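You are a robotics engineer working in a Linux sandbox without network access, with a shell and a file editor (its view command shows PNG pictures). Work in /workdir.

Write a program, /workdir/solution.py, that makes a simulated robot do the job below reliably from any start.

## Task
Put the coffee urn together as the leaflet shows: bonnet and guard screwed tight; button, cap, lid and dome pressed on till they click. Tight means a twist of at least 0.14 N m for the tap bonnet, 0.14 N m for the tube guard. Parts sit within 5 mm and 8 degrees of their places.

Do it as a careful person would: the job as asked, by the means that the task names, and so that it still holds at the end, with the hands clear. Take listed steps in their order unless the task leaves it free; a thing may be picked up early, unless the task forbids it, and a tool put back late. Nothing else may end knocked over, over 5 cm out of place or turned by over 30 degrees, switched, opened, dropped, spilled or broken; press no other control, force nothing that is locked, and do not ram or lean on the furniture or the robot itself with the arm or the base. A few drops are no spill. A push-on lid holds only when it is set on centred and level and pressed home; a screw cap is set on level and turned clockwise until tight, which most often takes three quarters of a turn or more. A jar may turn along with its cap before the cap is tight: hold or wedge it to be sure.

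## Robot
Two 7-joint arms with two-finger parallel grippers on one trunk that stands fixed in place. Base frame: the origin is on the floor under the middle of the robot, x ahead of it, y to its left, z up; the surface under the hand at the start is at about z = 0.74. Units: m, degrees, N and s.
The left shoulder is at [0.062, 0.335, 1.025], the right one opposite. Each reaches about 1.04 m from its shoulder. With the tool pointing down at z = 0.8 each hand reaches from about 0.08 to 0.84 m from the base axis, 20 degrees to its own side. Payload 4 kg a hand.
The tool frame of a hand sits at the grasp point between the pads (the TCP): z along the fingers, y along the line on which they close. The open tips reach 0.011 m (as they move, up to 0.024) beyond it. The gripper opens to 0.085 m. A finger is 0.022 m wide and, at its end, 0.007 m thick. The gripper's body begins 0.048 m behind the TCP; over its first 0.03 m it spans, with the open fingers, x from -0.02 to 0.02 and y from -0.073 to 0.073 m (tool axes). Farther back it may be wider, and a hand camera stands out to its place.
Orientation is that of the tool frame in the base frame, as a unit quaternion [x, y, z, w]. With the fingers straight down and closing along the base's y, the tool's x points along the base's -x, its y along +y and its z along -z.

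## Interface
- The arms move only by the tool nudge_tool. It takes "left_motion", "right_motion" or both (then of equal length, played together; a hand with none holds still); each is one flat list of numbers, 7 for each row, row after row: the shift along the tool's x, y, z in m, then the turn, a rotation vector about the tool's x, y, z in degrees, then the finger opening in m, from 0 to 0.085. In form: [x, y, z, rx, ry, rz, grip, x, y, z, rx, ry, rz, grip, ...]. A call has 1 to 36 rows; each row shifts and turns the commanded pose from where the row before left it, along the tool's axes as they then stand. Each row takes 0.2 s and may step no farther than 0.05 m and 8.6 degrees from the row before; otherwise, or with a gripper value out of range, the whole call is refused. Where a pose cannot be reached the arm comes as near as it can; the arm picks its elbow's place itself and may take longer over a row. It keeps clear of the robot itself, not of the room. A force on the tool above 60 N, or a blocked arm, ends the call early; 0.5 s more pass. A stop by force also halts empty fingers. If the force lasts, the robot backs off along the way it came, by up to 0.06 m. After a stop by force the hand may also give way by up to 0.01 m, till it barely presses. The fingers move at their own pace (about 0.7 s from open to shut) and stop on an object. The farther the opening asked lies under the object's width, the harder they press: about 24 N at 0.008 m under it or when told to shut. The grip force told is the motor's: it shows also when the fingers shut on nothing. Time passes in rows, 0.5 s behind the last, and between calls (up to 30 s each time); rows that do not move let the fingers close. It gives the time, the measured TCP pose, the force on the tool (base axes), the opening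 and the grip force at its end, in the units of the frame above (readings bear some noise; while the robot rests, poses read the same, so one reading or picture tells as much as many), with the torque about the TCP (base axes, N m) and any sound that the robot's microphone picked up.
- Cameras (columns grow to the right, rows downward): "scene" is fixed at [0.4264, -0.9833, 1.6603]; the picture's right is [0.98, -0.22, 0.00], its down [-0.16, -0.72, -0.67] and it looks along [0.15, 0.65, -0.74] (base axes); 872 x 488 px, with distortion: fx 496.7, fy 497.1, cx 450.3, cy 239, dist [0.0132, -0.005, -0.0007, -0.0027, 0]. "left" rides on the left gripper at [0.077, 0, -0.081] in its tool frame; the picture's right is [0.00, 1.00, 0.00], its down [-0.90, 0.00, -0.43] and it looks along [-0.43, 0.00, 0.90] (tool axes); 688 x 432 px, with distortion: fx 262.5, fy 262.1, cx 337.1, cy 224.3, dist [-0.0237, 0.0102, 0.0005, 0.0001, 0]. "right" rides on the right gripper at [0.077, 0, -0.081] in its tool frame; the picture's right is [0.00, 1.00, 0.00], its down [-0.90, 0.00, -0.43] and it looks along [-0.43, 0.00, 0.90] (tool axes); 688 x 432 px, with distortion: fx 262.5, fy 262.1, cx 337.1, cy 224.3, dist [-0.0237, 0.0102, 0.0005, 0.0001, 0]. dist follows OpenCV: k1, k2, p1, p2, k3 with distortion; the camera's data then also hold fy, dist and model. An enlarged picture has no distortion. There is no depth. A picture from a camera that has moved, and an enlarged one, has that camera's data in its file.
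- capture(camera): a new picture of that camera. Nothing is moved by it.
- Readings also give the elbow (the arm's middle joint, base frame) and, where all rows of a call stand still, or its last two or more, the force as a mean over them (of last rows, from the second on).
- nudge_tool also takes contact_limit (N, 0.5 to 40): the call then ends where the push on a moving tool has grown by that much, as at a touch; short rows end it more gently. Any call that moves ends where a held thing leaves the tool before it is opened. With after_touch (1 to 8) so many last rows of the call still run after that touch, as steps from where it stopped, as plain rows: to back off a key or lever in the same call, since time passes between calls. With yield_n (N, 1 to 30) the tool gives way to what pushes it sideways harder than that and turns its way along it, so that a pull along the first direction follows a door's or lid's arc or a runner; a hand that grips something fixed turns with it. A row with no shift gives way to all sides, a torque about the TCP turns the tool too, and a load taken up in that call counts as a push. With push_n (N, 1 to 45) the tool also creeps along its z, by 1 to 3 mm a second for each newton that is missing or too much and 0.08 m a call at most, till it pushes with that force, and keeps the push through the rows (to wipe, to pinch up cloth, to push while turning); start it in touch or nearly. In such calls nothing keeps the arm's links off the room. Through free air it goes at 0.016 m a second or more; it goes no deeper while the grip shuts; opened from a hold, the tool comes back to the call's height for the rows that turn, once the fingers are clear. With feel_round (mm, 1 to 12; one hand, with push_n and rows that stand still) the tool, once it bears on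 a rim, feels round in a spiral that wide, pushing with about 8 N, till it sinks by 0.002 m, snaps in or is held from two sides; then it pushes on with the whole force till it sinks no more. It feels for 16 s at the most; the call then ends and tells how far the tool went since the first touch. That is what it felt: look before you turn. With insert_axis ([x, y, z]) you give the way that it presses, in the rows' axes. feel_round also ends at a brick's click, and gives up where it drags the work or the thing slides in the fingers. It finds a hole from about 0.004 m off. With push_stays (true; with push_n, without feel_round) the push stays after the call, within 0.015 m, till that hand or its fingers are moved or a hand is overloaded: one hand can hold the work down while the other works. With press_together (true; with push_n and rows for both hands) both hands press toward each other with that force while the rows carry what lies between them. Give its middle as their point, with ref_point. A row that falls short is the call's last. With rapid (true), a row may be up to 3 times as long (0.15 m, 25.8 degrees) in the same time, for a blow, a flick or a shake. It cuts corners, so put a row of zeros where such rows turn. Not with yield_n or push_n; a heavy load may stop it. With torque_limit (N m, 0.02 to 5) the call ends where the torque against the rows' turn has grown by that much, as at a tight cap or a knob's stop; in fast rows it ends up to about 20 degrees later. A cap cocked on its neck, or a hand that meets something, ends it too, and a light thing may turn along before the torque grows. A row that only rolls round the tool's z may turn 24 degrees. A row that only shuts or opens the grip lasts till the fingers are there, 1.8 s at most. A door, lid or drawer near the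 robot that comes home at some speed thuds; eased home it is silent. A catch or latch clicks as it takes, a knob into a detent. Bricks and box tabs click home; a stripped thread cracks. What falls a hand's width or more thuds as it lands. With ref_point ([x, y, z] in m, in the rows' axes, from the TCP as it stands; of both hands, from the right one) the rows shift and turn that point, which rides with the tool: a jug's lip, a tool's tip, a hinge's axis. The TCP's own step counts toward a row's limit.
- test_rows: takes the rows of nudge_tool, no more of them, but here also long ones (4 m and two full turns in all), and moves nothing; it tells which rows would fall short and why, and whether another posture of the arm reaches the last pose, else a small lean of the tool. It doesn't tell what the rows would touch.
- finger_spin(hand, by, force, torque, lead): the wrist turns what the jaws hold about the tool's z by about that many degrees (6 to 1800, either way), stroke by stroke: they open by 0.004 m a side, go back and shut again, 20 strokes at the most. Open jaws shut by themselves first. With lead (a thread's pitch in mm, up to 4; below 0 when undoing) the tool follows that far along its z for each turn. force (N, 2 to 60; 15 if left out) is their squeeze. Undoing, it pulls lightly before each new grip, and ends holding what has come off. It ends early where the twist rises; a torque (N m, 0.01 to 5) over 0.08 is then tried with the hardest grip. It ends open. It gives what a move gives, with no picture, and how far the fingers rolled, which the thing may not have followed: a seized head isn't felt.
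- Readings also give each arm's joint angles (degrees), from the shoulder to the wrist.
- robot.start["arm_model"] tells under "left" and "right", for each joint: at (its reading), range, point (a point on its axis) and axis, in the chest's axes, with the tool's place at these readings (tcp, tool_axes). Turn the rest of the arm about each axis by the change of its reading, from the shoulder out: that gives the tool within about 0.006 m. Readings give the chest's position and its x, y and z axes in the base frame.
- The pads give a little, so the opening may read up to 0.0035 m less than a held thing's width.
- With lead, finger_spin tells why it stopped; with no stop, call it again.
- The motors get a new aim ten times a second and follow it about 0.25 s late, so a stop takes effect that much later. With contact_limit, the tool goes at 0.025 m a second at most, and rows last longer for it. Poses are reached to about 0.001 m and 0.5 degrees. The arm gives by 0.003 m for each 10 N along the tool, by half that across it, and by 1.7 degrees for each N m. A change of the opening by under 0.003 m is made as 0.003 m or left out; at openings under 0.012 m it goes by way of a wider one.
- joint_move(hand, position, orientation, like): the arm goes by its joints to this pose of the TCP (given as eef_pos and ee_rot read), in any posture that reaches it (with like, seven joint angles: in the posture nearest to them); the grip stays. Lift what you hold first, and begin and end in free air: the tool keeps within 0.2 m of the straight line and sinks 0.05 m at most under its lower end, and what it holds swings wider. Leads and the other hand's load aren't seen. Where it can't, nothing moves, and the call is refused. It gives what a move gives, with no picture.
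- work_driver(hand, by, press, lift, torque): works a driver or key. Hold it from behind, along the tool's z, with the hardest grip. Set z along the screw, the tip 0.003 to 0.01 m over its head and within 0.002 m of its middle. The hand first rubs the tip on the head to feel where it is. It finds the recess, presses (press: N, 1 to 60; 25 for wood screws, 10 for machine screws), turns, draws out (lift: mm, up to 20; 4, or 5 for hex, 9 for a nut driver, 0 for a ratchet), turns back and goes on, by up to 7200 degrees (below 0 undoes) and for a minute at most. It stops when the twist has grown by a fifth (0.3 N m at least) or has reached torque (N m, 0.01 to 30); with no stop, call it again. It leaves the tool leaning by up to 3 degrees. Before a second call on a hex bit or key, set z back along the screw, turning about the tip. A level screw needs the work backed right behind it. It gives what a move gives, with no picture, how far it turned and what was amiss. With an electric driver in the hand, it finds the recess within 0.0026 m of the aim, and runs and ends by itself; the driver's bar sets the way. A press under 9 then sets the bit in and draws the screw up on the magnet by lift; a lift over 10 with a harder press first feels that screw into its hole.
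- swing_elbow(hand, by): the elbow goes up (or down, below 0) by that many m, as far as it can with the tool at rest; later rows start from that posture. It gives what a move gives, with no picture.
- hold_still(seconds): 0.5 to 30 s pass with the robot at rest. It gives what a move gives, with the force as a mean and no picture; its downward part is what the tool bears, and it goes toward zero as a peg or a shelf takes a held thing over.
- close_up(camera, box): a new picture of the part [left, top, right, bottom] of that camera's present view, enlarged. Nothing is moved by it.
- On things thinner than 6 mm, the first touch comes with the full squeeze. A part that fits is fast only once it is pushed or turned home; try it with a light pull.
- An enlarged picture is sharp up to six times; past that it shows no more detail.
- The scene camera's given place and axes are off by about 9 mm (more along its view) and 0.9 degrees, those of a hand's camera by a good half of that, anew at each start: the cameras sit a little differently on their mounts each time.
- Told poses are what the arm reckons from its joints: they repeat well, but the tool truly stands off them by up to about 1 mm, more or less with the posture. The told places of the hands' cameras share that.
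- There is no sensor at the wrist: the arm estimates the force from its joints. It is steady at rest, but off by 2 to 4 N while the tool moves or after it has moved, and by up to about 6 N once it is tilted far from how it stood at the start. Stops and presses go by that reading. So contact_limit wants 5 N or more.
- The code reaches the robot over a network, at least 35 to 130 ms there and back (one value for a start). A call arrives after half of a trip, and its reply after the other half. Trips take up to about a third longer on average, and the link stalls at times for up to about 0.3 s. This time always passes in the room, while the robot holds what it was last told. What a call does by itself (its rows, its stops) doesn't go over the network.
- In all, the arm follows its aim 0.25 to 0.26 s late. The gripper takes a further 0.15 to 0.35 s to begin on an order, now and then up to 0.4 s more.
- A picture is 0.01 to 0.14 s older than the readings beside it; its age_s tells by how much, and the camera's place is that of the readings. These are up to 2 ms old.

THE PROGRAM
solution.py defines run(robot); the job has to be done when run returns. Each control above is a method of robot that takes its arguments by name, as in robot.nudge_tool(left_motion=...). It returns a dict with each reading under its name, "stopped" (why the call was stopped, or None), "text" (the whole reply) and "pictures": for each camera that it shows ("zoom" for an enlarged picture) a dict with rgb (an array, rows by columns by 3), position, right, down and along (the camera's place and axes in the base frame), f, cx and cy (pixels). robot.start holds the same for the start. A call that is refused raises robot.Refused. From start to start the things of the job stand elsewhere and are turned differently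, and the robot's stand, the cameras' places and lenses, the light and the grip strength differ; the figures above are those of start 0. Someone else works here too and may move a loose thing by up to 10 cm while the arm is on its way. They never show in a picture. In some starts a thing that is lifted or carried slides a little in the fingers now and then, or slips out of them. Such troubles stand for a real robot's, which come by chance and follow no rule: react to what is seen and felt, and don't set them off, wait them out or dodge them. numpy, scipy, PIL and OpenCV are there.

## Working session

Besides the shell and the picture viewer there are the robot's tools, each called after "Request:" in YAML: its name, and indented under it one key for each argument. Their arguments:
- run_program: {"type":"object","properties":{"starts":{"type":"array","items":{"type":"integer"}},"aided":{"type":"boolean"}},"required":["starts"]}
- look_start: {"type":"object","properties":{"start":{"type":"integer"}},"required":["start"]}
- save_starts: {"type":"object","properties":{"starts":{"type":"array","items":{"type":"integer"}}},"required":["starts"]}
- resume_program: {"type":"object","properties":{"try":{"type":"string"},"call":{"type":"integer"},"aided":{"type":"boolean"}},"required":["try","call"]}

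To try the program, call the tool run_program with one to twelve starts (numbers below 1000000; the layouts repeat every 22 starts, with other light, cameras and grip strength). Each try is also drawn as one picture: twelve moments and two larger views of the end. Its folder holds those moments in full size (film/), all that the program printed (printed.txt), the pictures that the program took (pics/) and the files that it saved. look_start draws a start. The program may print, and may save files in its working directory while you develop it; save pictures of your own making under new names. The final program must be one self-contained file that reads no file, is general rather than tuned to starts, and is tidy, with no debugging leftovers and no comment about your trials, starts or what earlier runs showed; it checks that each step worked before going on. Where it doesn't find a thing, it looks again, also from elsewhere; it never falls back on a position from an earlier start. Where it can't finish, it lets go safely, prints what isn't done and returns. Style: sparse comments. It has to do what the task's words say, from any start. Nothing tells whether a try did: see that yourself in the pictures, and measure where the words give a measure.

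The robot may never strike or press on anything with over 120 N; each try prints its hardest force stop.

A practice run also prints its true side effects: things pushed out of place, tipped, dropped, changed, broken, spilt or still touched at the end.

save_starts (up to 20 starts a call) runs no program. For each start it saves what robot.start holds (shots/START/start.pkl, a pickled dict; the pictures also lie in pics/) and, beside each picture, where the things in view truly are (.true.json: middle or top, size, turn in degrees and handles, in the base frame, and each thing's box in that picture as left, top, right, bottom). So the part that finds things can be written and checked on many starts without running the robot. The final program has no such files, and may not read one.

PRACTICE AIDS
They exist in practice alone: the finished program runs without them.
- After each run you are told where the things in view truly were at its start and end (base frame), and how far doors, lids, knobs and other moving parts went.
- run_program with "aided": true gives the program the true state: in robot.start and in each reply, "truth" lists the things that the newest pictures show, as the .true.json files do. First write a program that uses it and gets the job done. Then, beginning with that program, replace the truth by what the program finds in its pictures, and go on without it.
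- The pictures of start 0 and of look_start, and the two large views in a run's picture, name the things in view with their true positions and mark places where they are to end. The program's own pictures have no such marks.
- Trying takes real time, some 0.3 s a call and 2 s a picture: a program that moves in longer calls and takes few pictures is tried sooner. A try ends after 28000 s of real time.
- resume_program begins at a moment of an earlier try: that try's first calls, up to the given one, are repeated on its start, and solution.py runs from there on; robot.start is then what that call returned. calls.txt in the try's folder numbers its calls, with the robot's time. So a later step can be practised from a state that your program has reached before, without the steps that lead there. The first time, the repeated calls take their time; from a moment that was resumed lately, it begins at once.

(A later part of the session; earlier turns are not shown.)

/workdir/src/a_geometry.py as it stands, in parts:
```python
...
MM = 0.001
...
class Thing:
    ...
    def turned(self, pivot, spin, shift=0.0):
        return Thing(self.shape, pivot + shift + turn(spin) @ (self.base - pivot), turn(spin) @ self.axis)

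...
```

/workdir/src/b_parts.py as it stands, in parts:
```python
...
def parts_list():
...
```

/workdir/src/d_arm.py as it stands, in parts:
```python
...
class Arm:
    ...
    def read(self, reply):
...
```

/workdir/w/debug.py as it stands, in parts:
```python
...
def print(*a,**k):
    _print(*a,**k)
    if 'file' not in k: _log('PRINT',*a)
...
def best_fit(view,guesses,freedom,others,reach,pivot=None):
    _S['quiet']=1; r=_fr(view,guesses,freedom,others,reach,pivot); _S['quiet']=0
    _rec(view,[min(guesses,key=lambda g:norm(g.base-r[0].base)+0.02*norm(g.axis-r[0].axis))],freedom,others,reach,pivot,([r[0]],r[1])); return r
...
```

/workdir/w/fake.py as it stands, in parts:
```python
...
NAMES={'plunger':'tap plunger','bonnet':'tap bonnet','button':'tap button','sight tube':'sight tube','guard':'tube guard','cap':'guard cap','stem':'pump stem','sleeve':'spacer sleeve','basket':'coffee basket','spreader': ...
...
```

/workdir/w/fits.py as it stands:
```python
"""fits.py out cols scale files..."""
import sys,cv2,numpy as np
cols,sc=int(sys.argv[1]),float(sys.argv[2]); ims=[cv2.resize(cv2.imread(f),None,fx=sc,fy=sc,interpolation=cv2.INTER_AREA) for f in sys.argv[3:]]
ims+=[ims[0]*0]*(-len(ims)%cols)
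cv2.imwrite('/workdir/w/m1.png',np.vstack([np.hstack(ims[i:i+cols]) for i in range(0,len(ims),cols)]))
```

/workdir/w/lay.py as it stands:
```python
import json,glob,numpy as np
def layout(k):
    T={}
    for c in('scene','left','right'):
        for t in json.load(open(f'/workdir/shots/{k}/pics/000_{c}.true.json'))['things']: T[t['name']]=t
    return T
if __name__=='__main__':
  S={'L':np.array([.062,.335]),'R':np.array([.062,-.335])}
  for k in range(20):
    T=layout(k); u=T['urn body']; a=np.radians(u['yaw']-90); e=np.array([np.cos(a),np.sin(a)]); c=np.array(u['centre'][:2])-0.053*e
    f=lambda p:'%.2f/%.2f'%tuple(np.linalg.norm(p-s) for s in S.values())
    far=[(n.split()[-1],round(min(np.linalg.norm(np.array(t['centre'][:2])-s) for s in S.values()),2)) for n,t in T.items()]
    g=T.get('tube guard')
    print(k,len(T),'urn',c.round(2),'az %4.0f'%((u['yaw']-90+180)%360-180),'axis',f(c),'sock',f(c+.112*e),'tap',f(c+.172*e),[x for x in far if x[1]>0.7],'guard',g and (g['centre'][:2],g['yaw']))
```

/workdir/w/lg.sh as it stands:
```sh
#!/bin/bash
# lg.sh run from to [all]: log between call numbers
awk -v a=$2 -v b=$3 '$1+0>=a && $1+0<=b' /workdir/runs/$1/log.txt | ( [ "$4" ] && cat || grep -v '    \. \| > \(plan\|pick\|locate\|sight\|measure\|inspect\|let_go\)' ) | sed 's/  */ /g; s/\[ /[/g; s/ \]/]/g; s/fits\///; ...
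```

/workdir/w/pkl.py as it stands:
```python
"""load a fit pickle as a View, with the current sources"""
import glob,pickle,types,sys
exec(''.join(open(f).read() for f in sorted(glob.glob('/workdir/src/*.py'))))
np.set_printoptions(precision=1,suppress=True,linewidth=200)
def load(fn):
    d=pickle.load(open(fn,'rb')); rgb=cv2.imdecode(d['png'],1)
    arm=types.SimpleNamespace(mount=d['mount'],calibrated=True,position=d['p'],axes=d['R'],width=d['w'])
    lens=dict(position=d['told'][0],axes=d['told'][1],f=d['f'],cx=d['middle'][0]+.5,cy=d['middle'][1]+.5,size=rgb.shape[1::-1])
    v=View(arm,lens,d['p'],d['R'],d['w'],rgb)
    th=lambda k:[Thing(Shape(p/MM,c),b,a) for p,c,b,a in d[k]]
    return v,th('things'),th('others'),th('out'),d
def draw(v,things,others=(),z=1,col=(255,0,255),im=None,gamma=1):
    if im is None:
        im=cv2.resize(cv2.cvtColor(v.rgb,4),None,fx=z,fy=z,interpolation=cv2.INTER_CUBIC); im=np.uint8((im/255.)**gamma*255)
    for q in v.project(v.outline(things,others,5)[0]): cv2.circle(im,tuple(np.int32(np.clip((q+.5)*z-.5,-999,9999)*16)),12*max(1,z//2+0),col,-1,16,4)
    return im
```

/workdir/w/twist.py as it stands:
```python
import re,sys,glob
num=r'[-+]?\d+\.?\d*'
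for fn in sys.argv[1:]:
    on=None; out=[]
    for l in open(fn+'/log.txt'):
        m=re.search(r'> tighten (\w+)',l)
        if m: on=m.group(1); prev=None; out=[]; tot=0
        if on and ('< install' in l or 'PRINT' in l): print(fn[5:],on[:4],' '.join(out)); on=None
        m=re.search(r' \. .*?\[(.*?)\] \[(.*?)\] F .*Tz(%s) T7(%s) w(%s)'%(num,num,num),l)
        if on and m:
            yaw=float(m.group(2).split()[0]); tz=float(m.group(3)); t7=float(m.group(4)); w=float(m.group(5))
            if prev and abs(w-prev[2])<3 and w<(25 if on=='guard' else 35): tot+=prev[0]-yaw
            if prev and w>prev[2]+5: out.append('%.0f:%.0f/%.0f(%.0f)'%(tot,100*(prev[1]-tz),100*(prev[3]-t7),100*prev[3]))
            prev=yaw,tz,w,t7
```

```bash
cd /workdir; python3 w/twist.py runs/020_start3; n=$(grep -m1 "> install stem" runs/019_start3/log.txt | cut -d' ' -f1); W=130 w/lg.sh 019_start3 $n $((n+420)) | grep -v "> in" | head -24 | cut -d' ' -f1,3-;  W=150 w/lg.sh 019_start3 $n $((n+70)) all | grep " c6" | cut -d' ' -f1,5-
```

```text
020_start3 bonn 180:8/7(4) 360:16/17(11) 540:5/6(13) 587:14/15(8) 720:-1/0(1) 900:14/15(-0) 1080:8/9(15) 1095:31/30(39) 1102:39/38(32) 1113:24/22(44) 1141:38/38(52) 1150:12/11(23) 1174:29/30(40) 1185:16/14(27) 1193:-2/-2(10) 1213:26/25(25) 1226:5/6(10) 1243:24/24(41) 1257:17/18(34) 1281:35/33(46) 1294:15/14(23) 1316:39/39(47)
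020_start3 guar 173:1/1(14) 345:-1/-1(5) 456:2/3(8) 518:1/3(12) 691:0/0(14) 863:-6/1(7) 1036:2/2(11) 1208:11/12(22) 1242:19/16(25) 1274:7/4(22) 1381:0/1(14) 1444:4/3(26) 1475:15/17(15) 1509:14/14(21) 1553:0/2(8) 1563:20/17(22) 1594:37/32(23) 1618:22/22(28) 1678:16/18(32) 1727:2/3(9)
283 fit 029_cap_inspect q0.84 shift [0.1 0. 3.7] turn 0.0
283 < inspect err [1.1 0.4 2.2] tilt 0.0/0
283 < install STATE 283 cpu1.1
283 < plan right [-5.6 0.] None [11.4 0.]
286 fit 030_stem_locate q0.73 shift [-0.8 -0.2 0.] turn 0.0
286 < locate err [-0.2 0. 0.] tilt 0.0/0
294 fit 031_stem_measure_load q0.72 shift [0. 0.1 0.5] turn 0.6
294 < measure_load err [0.1 0.4 0.3] tilt 0.7/0
295 fit 032_stem_sight q0.57 shift [0.5 -4.2 0.] turn 0.0
295 < sight urn err [0.9 0.1] 1.9
334 fit 033_stem_measure_load q0.71 shift [0.6 0.1 -0.8] turn 0.6
334 < measure_load err [1. 0.1 3.6] tilt 0.4/1
335 fit 034_stem_sight q0.56 shift [0.1 0.1 0.] turn 0.0
335 < sight urn err [1. 0.2] 1.9
376 fit 035_stem_measure_load q0.74 shift [-0.4 0.7 -0.2] turn 0.5
376 < measure_load err [0.6 0.8 2.9] tilt 0.4/1
377 fit 036_stem_sight q0.57 shift [0.1 0.2 0.] turn 0.0
377 < sight urn err [1.1 0.4] 1.9
415 PRINT Trying again: the stem does not go in.
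418 fit 037_stem_measure_load q0.64 shift [0.5 0.2 -0.7] turn 0.5
418 < measure_load err [0.7 1.1 5.2] tilt 0.4/1
419 fit 038_stem_sight q0.57 shift [-0.2 -0.2 0.] turn 0.0
419 < sight urn err [0.9 0.2] 1.9
462 fit 039_stem_measure_load q0.68 shift [0.7 -0.2 -0.8] turn 0.5
288 10 c6 [678.9 -396. 131.4] [-5.5 0.1] F [2.4 -0.3 -1.] Tz0.09 w19.6 
299 33 c6 [584.1 -234.4 210.3] [11.4 -0.1] F [1.3 0.1 0.5] Tz0.12 w7.6 b79.5 
305 10 c6 [584.6 -234.4 203.5] [11.4 -0.1] F [2.1 1.1 0.] Tz0.11 w7.6 b72.7 TOUCH9
310 8 c6 [585.2 -234.6 203.6] [11.4 -0.1] F [1.3 0.2 -0.5] Tz0.15 w7.6 b72.8 TOUCH6
313 8 c6 [585.6 -234.5 203.8] [11.4 -0.1] F [0.9 1.1 0.3] Tz0.11 w7.6 b73.0 TOUCH6
317 8 c6 [584.7 -235. 203.7] [11.4 0.] F [2. -0.1 0.] Tz0.01 w7.6 b72.9 TOUCH7
321 8 c6 [585.1 -233.7 203.9] [11.3 -0.1] F [1.7 -0.4 -1.1] Tz0.12 w7.6 b73.1 TOUCH6
324 8 c6 [584.8 -234.9 203.5] [11.4 -0.1] F [1.3 0.9 -0.1] Tz-0.02 w7.6 b72.7 TOUCH7
327 8 c6 [584.6 -233.8 203.5] [11.4 -0.1] F [1.9 -0.3 0.3] Tz-0.02 w7.6 b72.7 TOUCH7
330 8 c6 [585.5 -234.7 203.5] [11.3 -0.1] F [0.7 0.7 -0.5] Tz0.09 w7.6 b72.7 TOUCH7
342 33 c6 [584.7 -234.3 210.5] [11.3 -0.1] F [2.1 1.1 -0.1] Tz0.06 w7.6 b79.0 
344 10 c6 [584.7 -234.2 203.7] [11.4 -0.1] F [2.2 0.2 -0.1] Tz0.04 w7.6 b72.2 TOUCH9
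351 7 c6 [584.3 -234.4 203.3] [11.3 0.] F [2.2 -0.9 0.6] Tz0.25 w7.6 b71.8 TOUCH6
```

```bash
cd /workdir; cat > w/t_load.py <<'E'
exec(open('/workdir/w/pkl.py').read())
exec([l for l in open('/workdir/w/fake.py') if l.startswith('NAMES')][0])
P={p.name.split()[-1]:p for p in parts_list()}
for fn in sys.argv[1:]:
    v,th,ot,out,d=load(fn); G=P[fn.split('_')[-3]]; held=Thing(G.shape,th[0].base,th[0].axis); t=d['truth'][NAMES[G.name]]
    x,y,z=d['R'].T; s=fn[5:-17]
    for zz in (1,4):
        fr=[np.r_[x*1.5*MM,0,0,0],np.r_[y*0.4*MM,0,0,0],np.r_[held.axis*zz*MM,0,0,0],np.r_[0,0,0,y*0.04]]
        b,q=best_fit(v,[held.turned(held.base,[0,0,0],held.axis*k*MM) for k in ((0,) if zz==1 else (-6,-3,0,3))],fr,ot,0.004,d['pivot'])
        s+=' | q%.2f %s %.1f'%(q,(b.centre-t['centre'])*1000,b.lean)
    print(s,t['tilt'],d['f'])
E
python3 w/t_load.py runs/019_start3/fits/*_stem_measure_load.pkl runs/019_start[017]/fits/*_stem_measure_load.pkl | sed 's/  */ /g'; python3 w/fits.py 2 1 runs/019_start3/fits/03[13]_stem_measure_load.jpg
```

```text
019_start3/fits/031_stem | q0.72 [0.1 0.4 0.3] 0.7 | q0.74 [0.6 0.5 2.2] 0.7 0 661.8
019_start3/fits/033_stem | q0.72 [1. 0.1 3.6] 0.4 | q0.74 [ 0.2 -0.1 0.9] 0.5 1 653.1
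019_start3/fits/035_stem | q0.74 [0.6 0.8 2.9] 0.4 | q0.75 [0.4 0.7 1.6] 0.6 1 666.9
019_start3/fits/037_stem | q0.64 [0.7 1.1 5.2] 0.4 | q0.72 [0.1 1.2 3.3] 0.4 1 666.3
019_start3/fits/039_stem | q0.68 [1.8 0.8 4.9] 0.4 | q0.75 [1. 0.7 1.9] 0.4 0 673.1
019_start3/fits/041_stem | q0.69 [1.8 0.6 3.9] 0.5 | q0.71 [1.5 0.6 2.7] 0.5 1 681.2
019_start3/fits/043_stem | q0.64 [ 1.3 -0. 3.8] 0.4 | q0.65 [1.1 0.2 3.1] 0.5 1 684.3
019_start3/fits/045_stem | q0.73 [0.1 0.6 0.3] 0.6 | q0.75 [0.6 0.7 1.9] 0.7 0 661.8
019_start0/fits/030_stem | q0.68 [-1.9 -0.3 -0.1] 0.5 | q0.70 [-1.5 -0.1 1.1] 0.5 0 705.8
019_start1/fits/031_stem | q0.69 [ 0.2 -0.9 0.4] 0.1 | q0.71 [ 0.6 -0.8 2.4] 0.3 0 956.0
019_start7/fits/030_stem | q0.69 [-0.7 -0.9 0.7] 0.2 | q0.73 [-0.4 -0.8 3.9] 0.3 0 1060.4
```

View /workdir/w/m1.png

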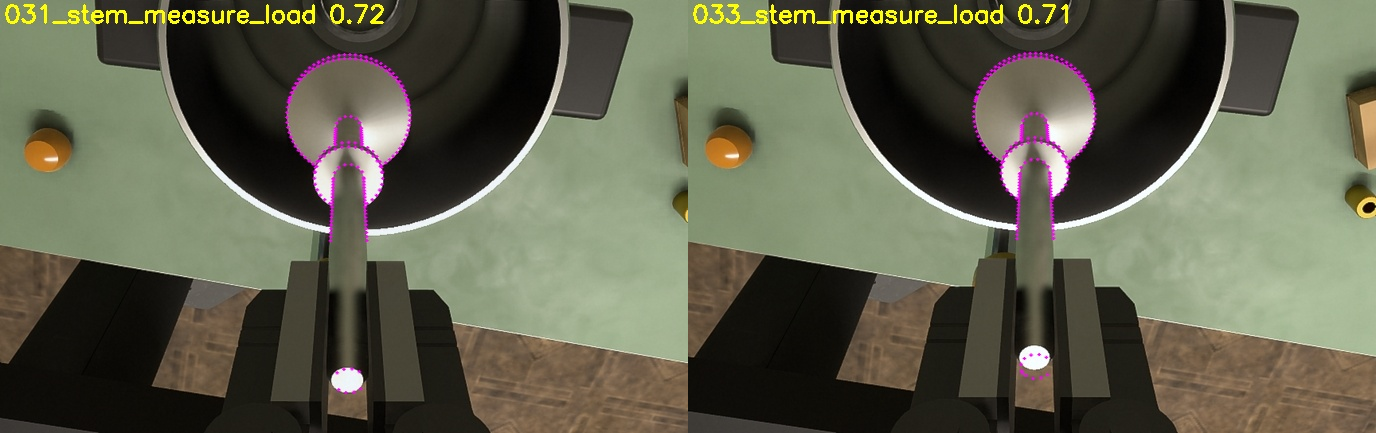

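```bash
cd /workdir && cat src/a_geometry.py src/b_parts.py
```

```text
"""Puts the coffee urn together in the leaflet's order, guided by the two hand cameras.

A hand pose is [x, y, z, yaw, tilt]: yaw is the bearing of the hand's camera side, and a
positive tilt leans the fingers toward that side. Profiles and heights over the table are in mm.
"""
import re
from contextlib import suppress
from functools import cached_property, lru_cache
from itertools import product

import cv2
import numpy as np
from scipy.sparse.csgraph import dijkstra
from scipy.spatial.transform import Rotation

MM = 0.001
TABLE = 0.74
UP = np.array([0.0, 0.0, 1.0])
GAP = 3 * MM
FINGERTIP = 0.0235
UPPER_ARM, FOREARM, WRIST = 0.4208, 0.3143, 0.3095


class Setback(Exception):
    """A step went wrong in a way that a fresh attempt may mend."""


# ---------------------------------------------------------------- geometry

def norm(v):
    return np.sqrt((v * v).sum(-1))


def unit(v):
    return v / np.maximum(norm(v), 1e-12)[..., None]


def wrap(degrees):
    return (degrees + 180) % 360 - 180


def heading(degrees):
    a = np.radians(degrees)
    return np.stack([np.cos(a), np.sin(a), 0 * a], -1)


def bearing(v):
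    return np.degrees(np.arctan2(v[..., 1], v[..., 0]))


def turn(vector):
    return cv2.Rodrigues(np.asarray(vector, float))[0]


def leaning(yaw, lean):
    """The unit vector that leans from the vertical toward a bearing."""
    return heading(yaw) * np.sin(np.radians(lean)) + UP * np.cos(np.radians(lean))


def axes_along(axis):
    return turn(heading(bearing(axis) + 90) * np.arccos(np.clip(axis[2], -1, 1)))


def frames(poses):
    """The tool's axes, as columns, for hand poses."""
    ahead, tilt = heading(poses[..., 3]), np.radians(poses[..., 4:])
    x, z = ahead * np.cos(tilt) + UP * np.sin(tilt), ahead * np.sin(tilt) - UP * np.cos(tilt)
    return np.stack([x, np.cross(z, x), z], -1)


def shifted(pose, by):
    return pose + np.r_[by, 0, 0]


def between(a, b, step, angle):
    """Evenly spaced poses after a, up to b."""
    count = int(max(norm(b[:3] - a[:3]) / step, norm(b[3:] - a[3:]) / angle)) + 1
    return a + (b - a) * (np.arange(count)[:, None] + 1) / count


def grid(*ranges):
    return np.stack(np.meshgrid(*ranges, indexing='ij'), -1).reshape(-1, len(ranges))


class Shape:
    """A solid of revolution; its (radius, height) profile runs with the material on its left."""
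    CELL, PAD = 0.0005, 0.04

    def __init__(self, profile, colour='steel'):
        self.profile, self.colour = np.array(profile, float) * MM, colour
        self.radius, self.height = self.profile.max(0)
        self.sides = np.diff(self.profile, axis=0)
        self.normals = unit(self.sides)[:, ::-1] * [1, -1]
        size = np.int32(np.array([self.height + 2 * self.PAD, self.radius + self.PAD]) / self.CELL)
        outside = np.ones(size, np.uint8)
        cv2.fillPoly(outside, [np.int32(np.round((self.profile + [0, self.PAD]) / self.CELL))], 0)
        self.field = cv2.distanceTransform(outside, cv2.DIST_L2, 5) * self.CELL

    def distance(self, points):
        rows = np.clip((points[..., 2] + self.PAD) / self.CELL + 0.5, 0, self.field.shape[0] - 1)
        columns = np.minimum(norm(points[..., :2]) / self.CELL + 0.5, self.field.shape[1] - 1)
        return self.field[rows.astype(int), columns.astype(int)]

    def surface(self, count):
        """Points spread evenly over the outer faces, with their normals."""
        share = (np.arange(12) + 0.5) / 12
        spots = (self.profile[:-1, None] + self.sides[:, None] * share[:, None]).reshape(-1, 2)
        outer = (self.normals[:, 0] > -0.5) | (self.profile[1:, 0] > 0.03)
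        area = np.cumsum(spots[:, 0] * np.repeat(norm(self.sides) * outer, 12))
        chosen = np.searchsorted(area, (np.arange(count) + 0.5) / count * area[-1])
        out, normals = heading(np.arange(count) * 137.508), self.normals[chosen // 12]
        return out * spots[chosen, :1] + UP * spots[chosen, 1:], out * normals[:, :1] + UP * normals[:, 1:]

    def halo(self, gap):
        """Points just outside the convex hull, with their normals."""
        normals = np.array([leaning(a + 11 * (b % 2), b) for a, b in grid(range(0, 360, 22), range(15, 180, 25))])
        reach = np.c_[norm(normals[:, :2]), normals[:, 2]] @ self.profile.T
        corner = self.profile[(reach + np.random.default_rng(0).uniform(0, 3 * MM, reach.shape)).argmax(1)]
        return heading(bearing(normals)) * corner[:, :1] + UP * corner[:, 1:] + normals * gap, normals

    def hides(self, points, eye):
        """Whether the solid lies between each point and the eye."""
        ray = unit(eye - points)
        rise = np.where(np.abs(ray[:, 2:]) < 1e-3, 1e-3, ray[:, 2:])
        (r, z), (dr, dz) = self.profile[:-1].T, self.sides.T
        t, dt = (z - points[:, 2:]) / rise, dz / rise
        x, y = points[:, :1] + t * ray[:, :1], points[:, 1:2] + t * ray[:, 1:2]
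        dx, dy = dt * ray[:, :1], dt * ray[:, 1:2]
        a, b, c = dx * dx + dy * dy - dr * dr + 1e-18, x * dx + y * dy - r * dr, x * x + y * y - r * r
        square = b * b - a * c
        hit = False
        for sign in (-1, 1):
            u = (sign * np.sqrt(np.maximum(square, 0)) - b) / a
            hit = hit | ((square > 0) & (u >= 0) & (u <= 1) & (t + u * dt > 0))
        return hit.any(1)

    def outline(self, eye, step):
        """Points and tangents of the creases and silhouettes that the eye sees."""
        found = []
        for (r, z), below, above in zip(self.profile[1:-1], self.normals, self.normals[1:]):
            out = heading(np.linspace(0, 360, int(np.clip(2 * np.pi * r / step, 12, 160)), endpoint=False))
            points = out * r + UP * z
            first, second = (((eye - points) * (out * n[0] + UP * n[1])).sum(1) > 0 for n in (below, above))
            keep = first != second if below @ above > 0.8 else first | second
            n = unit(below + above)
            found.append(np.c_[points, -out[:, 1], out[:, 0], out[:, 2], out * n[0] + UP * n[1]][keep])
        for (r, z), side, n in zip(self.profile, self.sides, self.normals):
            graze = (r * n[0] - (eye[2] - z) * n[1]) / (norm(eye[:2]) * n[0] + 1e-12)
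            count = int(norm(side) / step)
            if n[0] > 0.2 and abs(graze) < 1 and count:
                share = (np.arange(count)[:, None] + 0.5) / count
                for out in heading(bearing(eye) + np.degrees(np.arccos(graze)) * np.array([-1, 1])):
                    along = out * side[0] + UP * side[1]
                    found.append(np.c_[out * r + UP * z + share * along,
                                       np.tile(np.r_[unit(along), out * n[0] + UP * n[1]], (count, 1))])
        found = np.vstack(found)
        found = found[~self.hides(found[:, :3] + found[:, 6:] * 1e-4, eye)]
        return found[:, :3], found[:, 3:6]

    def rest(self, lean):
        """The height of the base over the table when the axis leans by this much."""
        lean = np.radians(lean)
        return (self.profile[:, 0] * np.sin(lean) - self.profile[:, 1] * np.cos(lean)).max()


class Thing:
    def __init__(self, shape, base=None, axis=UP):
        self.shape, self.base, self.axis = shape, base, axis

    @property
    def centre(self):
        return self.base + self.axis * self.shape.height / 2

    @property
    def extent(self):
        return np.hypot(self.shape.radius, self.shape.height / 2)

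    @property
    def lean(self):
        return np.degrees(np.arccos(np.clip(self.axis[2], -1, 1)))

    @property
    def lies(self):
        return 45 < self.lean < 135

    def turned(self, pivot, spin, shift=0.0):
        return Thing(self.shape, pivot + shift + turn(spin) @ (self.base - pivot), turn(spin) @ self.axis)

    def local(self, points):
        return (points - self.base) @ axes_along(self.axis)

    def distance(self, points):
        return self.shape.distance(self.local(points))

    def hides(self, points, eye):
        return self.shape.hides(self.local(points), self.local(eye))

    def hull(self):
        return self.base + self.shape.halo(0)[0] @ axes_along(self.axis).T

    def outline(self, eye, step):
        points, tangents = self.shape.outline(self.local(eye), step)
        axes = axes_along(self.axis)
        return self.base + points @ axes.T, tangents @ axes.T

    def copy(self):
        return Thing(self.shape, self.base.copy(), self.axis.copy())


def stance(thing, yaws):
    """How far the thing's axis leans toward each bearing."""
    return np.degrees(np.arctan2(heading(yaws) @ thing.axis, thing.axis[2]))


def resting(shape, spot, yaw, lean):
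    axis = leaning(yaw, lean)
    return Thing(shape, spot - axis * [1, 1, 0] * shape.height / 2 + UP * shape.rest(lean), axis)


class Leaflet:
    """A card that leans back from its foot; ahead points from the foot to behind it."""
    WIDTH, DEPTH, HEIGHT, SLOPE = 0.42, 0.195, 0.265, 0.577

    def __init__(self, foot, yaw):
        self.foot, self.axes = foot, turn(UP * np.radians(yaw))
        self.centre, self.extent = foot + self.axes @ [self.DEPTH / 2, 0, 0.05], 0.25

    def distance(self, points):
        ahead, side, up = np.moveaxis((points - self.foot) @ self.axes, -1, 0)
        front = (up * self.SLOPE - ahead) / np.hypot(1, self.SLOPE)
        return np.maximum.reduce([front, np.abs(side) - self.WIDTH / 2, ahead - self.DEPTH, up - self.HEIGHT])

    def hull(self):
        section = [(0, 0), (self.DEPTH, 0), (self.HEIGHT * self.SLOPE, self.HEIGHT)]
        corners = np.array([(a, side * self.WIDTH / 2, up) for a, up in section for side in (-1, 1)])
        return self.foot + corners @ self.axes.T


def hand_boxes(opening):
    """The gripper as boxes (low corner, high corner) in the tool frame."""
    inner = opening / 2 / MM
    back = np.interp(opening, [0.03, 0.05, 0.085], [0, 2, 12.5])
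    wide = np.interp(opening, [0.03, 0.085], [65, 73])
    finger = [(11, inner, inner + 8, 17 - back, 23.5 - back), (11, inner, inner + 13, -15 - back, 17 - back),
              (14, inner, inner + 22, -27 - back, -15 - back)]
    for near, far in ((-27, -38), (-38, -49), (-49, -62)):
        finger.append((19, inner, min(wide, np.interp(-far + 2 * back, [25, 70], [inner + 22, wide])), far, near))
    boxes = [((-x, min(s * a, s * b), low), (x, max(s * a, s * b), high))
             for x, a, b, low, high in finger for s in (-1, 1)]
    boxes += [((-20, -30, -62), (20, 30, -48)), ((-22, -wide, -100), (22, wide, -62)),
              ((-38, -38, -140), (38, 38, -85)), ((38, -16, -115), (98, 16, -80)),
              ((-54, -18, -118), (-38, 18, -80)), ((-46, -46, -170), (80, 46, -140)),
              ((-44, -44, -360), (44, 44, -170))]
    return np.array(boxes) * MM


@lru_cache(None)
def hand_points(opening):
    points = []
    for low, high in hand_boxes(opening):
        step = np.interp(-high[2], [0.02, 0.06, 0.17], [0.008, 0.016, 0.035])
        box = grid(*(np.linspace(a, b, int((b - a) / step) + 2) for a, b in zip(low, high)))
        points.append(box[(np.isclose(box, low) | np.isclose(box, high)).any(1)])
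    return np.vstack(points)


# ---------------------------------------------------------------- the urn and its parts

BODY = Shape([(0, 0), (77, 0), (71, 55), (70, 55), (70, 202), (71, 202), (71, 205), (68, 205), (68, 68), (30.1, 68),
              (30.1, 76), (23.8, 76), (20.4, 72.5), (20.4, 68), (0, 68)])
TAP = Shape([(0, 47), (6, 47), (11.5, 68), (11.5, 104), (8.5, 104), (8.5, 78), (0, 78)])
SOCKET = Shape([(0, 72), (12.5, 72), (12.5, 96), (8, 96), (8, 108), (5.5, 108), (5.5, 96), (0, 96)], 'gold')
PIPE = Shape([(0, 0), (9, 0), (9, 92), (0, 92)])
HANDLE = Shape([(0, 150), (26, 150), (26, 176), (0, 176)], 'black')
HOLDER = Shape([(0, 0), (34, 0), (34, 22), (0, 22)], 'wood')
PARKED_HAND = Shape([(0, 0), (75, 0), (100, 90), (100, 200), (60, 200), (60, 400), (0, 400)])
MOUNTS = {'well': BODY, 'socket': SOCKET, 'tap': TAP}
SITES = {'well': 0.0, 'socket': 0.112, 'tap': 0.172}


class Part(Thing):
    """A part to be fitted at a site of the urn.

    grip: the grip's width, and the fingertips' height on the part.
    heights: where its bottom clears the work, meets its fitting, has surely entered it, and is home.
    lying: how far its axis leans when it lies on its side, if it can.
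    """

    def __init__(self, name, colour, profile, grip, site, heights, finish='set', lying=90):
        super().__init__(Shape(profile, colour))
        self.name, self.site, self.finish, self.lying = name, site, finish, lying
        self.leans = [0] + [lying] * (lying is not None) + [180] * (name != 'sleeve')
        self.width, self.hold = np.array(grip) * MM
        self.clear, self.meet, self.entered, self.seat = TABLE + np.array(heights) * MM
        self.release = max(self.seat, self.entered - 0.012)
        self.stands = bool(self.shape.radius > self.shape.height / 10)
        self.fitted, self.done, self.fallen, self.last_seen = False, False, False, None

    def lose(self, where, fallen):
        self.base, self.fitted, self.last_seen, self.fallen = None, False, where, fallen

    def gripping(self, thing, poses):
        """The poses, moved to where they grip this part in the thing's place."""
        along, tilt = frames(poses)[..., 2], np.radians(poses[..., 4])
        cosine = -along @ thing.axis
        crossing = self.hold + 0.014 * np.abs(cosine) + 0.011 * np.sqrt(np.maximum(1 - cosine ** 2, 0))
        crossing = np.where(cosine > -0.15, crossing, self.shape.height - crossing)
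        tips = thing.base + thing.axis * crossing[..., None] + along * 0.014
        tips[..., 2] = np.maximum(tips[..., 2], TABLE + 0.003 + 0.011 * np.abs(np.sin(tilt)))
        return np.concatenate([tips - along * FINGERTIP, poses[..., 3:]], -1)


def parts_list():
    return [
        Part('plunger', 'steel', [(0, 0), (6.8, 0), (8, 2), (8, 20), (3.5, 20), (3.5, 48), (2.3, 50), (0, 50)],
             (7, 30), 'tap', (104, 104, 81, 78)),
        Part('bonnet', 'black', [(4.2, 15), (4.2, 9), (11.9, 9), (11.9, 0), (15.6, 0), (16.3, 0.6), (16.3, 14.3),
                                 (15.7, 15), (4.2, 15), (4.2, 14)],
             (32.6, 4), 'tap', (128, 119, 103, 95.5), 'screw'),
        Part('button', 'red', [(0, 10), (3.9, 10), (3.9, 0), (10.4, 0), (11, 0.6), (11, 10), (12, 12), (12, 16),
                               (8, 19), (0, 19)], (24, 5), 'tap', (128, 128, 126, 118), 'press'),
        Part('sight tube', 'blue', [(0, 0), (3.8, 0), (5, 1.5), (5, 84.5), (4.5, 85), (0, 85)],
             (10, 63), 'socket', (108, 108, 99, 96)),
        Part('guard', 'steel', [(8.3, 88), (8.3, 0), (13, 0), (13, 18), (11, 18), (11, 88), (8.3, 88), (8.3, 87)],
             (22, 70), 'socket', (181, 108, 106, 96), 'screw', 91.6),
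        Part('cap', 'gold', [(0, 8), (11.5, 8), (11.5, 0), (14.1, 0), (14.7, 0.6), (14.6, 12), (11, 15), (0, 15)],
             (29.2, 3), 'socket', (184, 184, 182.5, 176), 'press'),
        Part('stem', 'steel', [(0, 0), (18.3, 0), (20, 2), (20, 6.7), (4, 15.2), (4, 49), (9, 49), (9, 52), (4, 52),
                               (4, 125.7), (2.5, 128), (0, 128)], (8, 108), 'well', (205, 76, 71, 68), lying=97.6),
        Part('sleeve', 'gold', [(4.6, 20), (4.6, 0), (8.3, 0), (8.85, 0.6), (8.85, 19.4), (8.3, 20), (4.6, 20),
                                (4.6, 19)], (18, 8), 'well', (205, 196, 172, 121)),
        Part('basket', 'steel', [(4.5, 40), (4.5, 0), (56, 0), (58, 2), (58, 40), (56.7, 40), (56.7, 3), (8, 3),
                                 (8, 40), (4.5, 40), (4.5, 39)], (16, 22), 'well', (205, 196, 149, 141), lying=None),
        Part('spreader', 'steel', [(4.5, 19), (4.5, 0), (58, 0), (58, 3), (9.5, 3), (9.5, 19), (4.5, 19), (4.5, 18)],
             (19.3, 6.5), 'well', (205, 196, 188, 181.5), lying=None),
        Part('lid', 'steel', [(0, 8), (64, 8), (64, 0), (66.5, 0), (68, 2), (68, 7), (73, 7), (73, 10), (50, 20),
                              (15, 25.3), (15, 40), (8.2, 40), (8.2, 30), (0, 30)],
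             (30, 28), 'well', (205, 205, 203.5, 198), 'press', None),
        Part('dome', 'orange', [(0, 0), (6.5, 0), (7.5, 1.5), (7.5, 8), (11.7, 8), (14, 12.3), (14, 22), (11, 28),
                                (0, 28)], (28, 11), 'well', (238, 238, 235, 228.5), 'press'),
    ]
```

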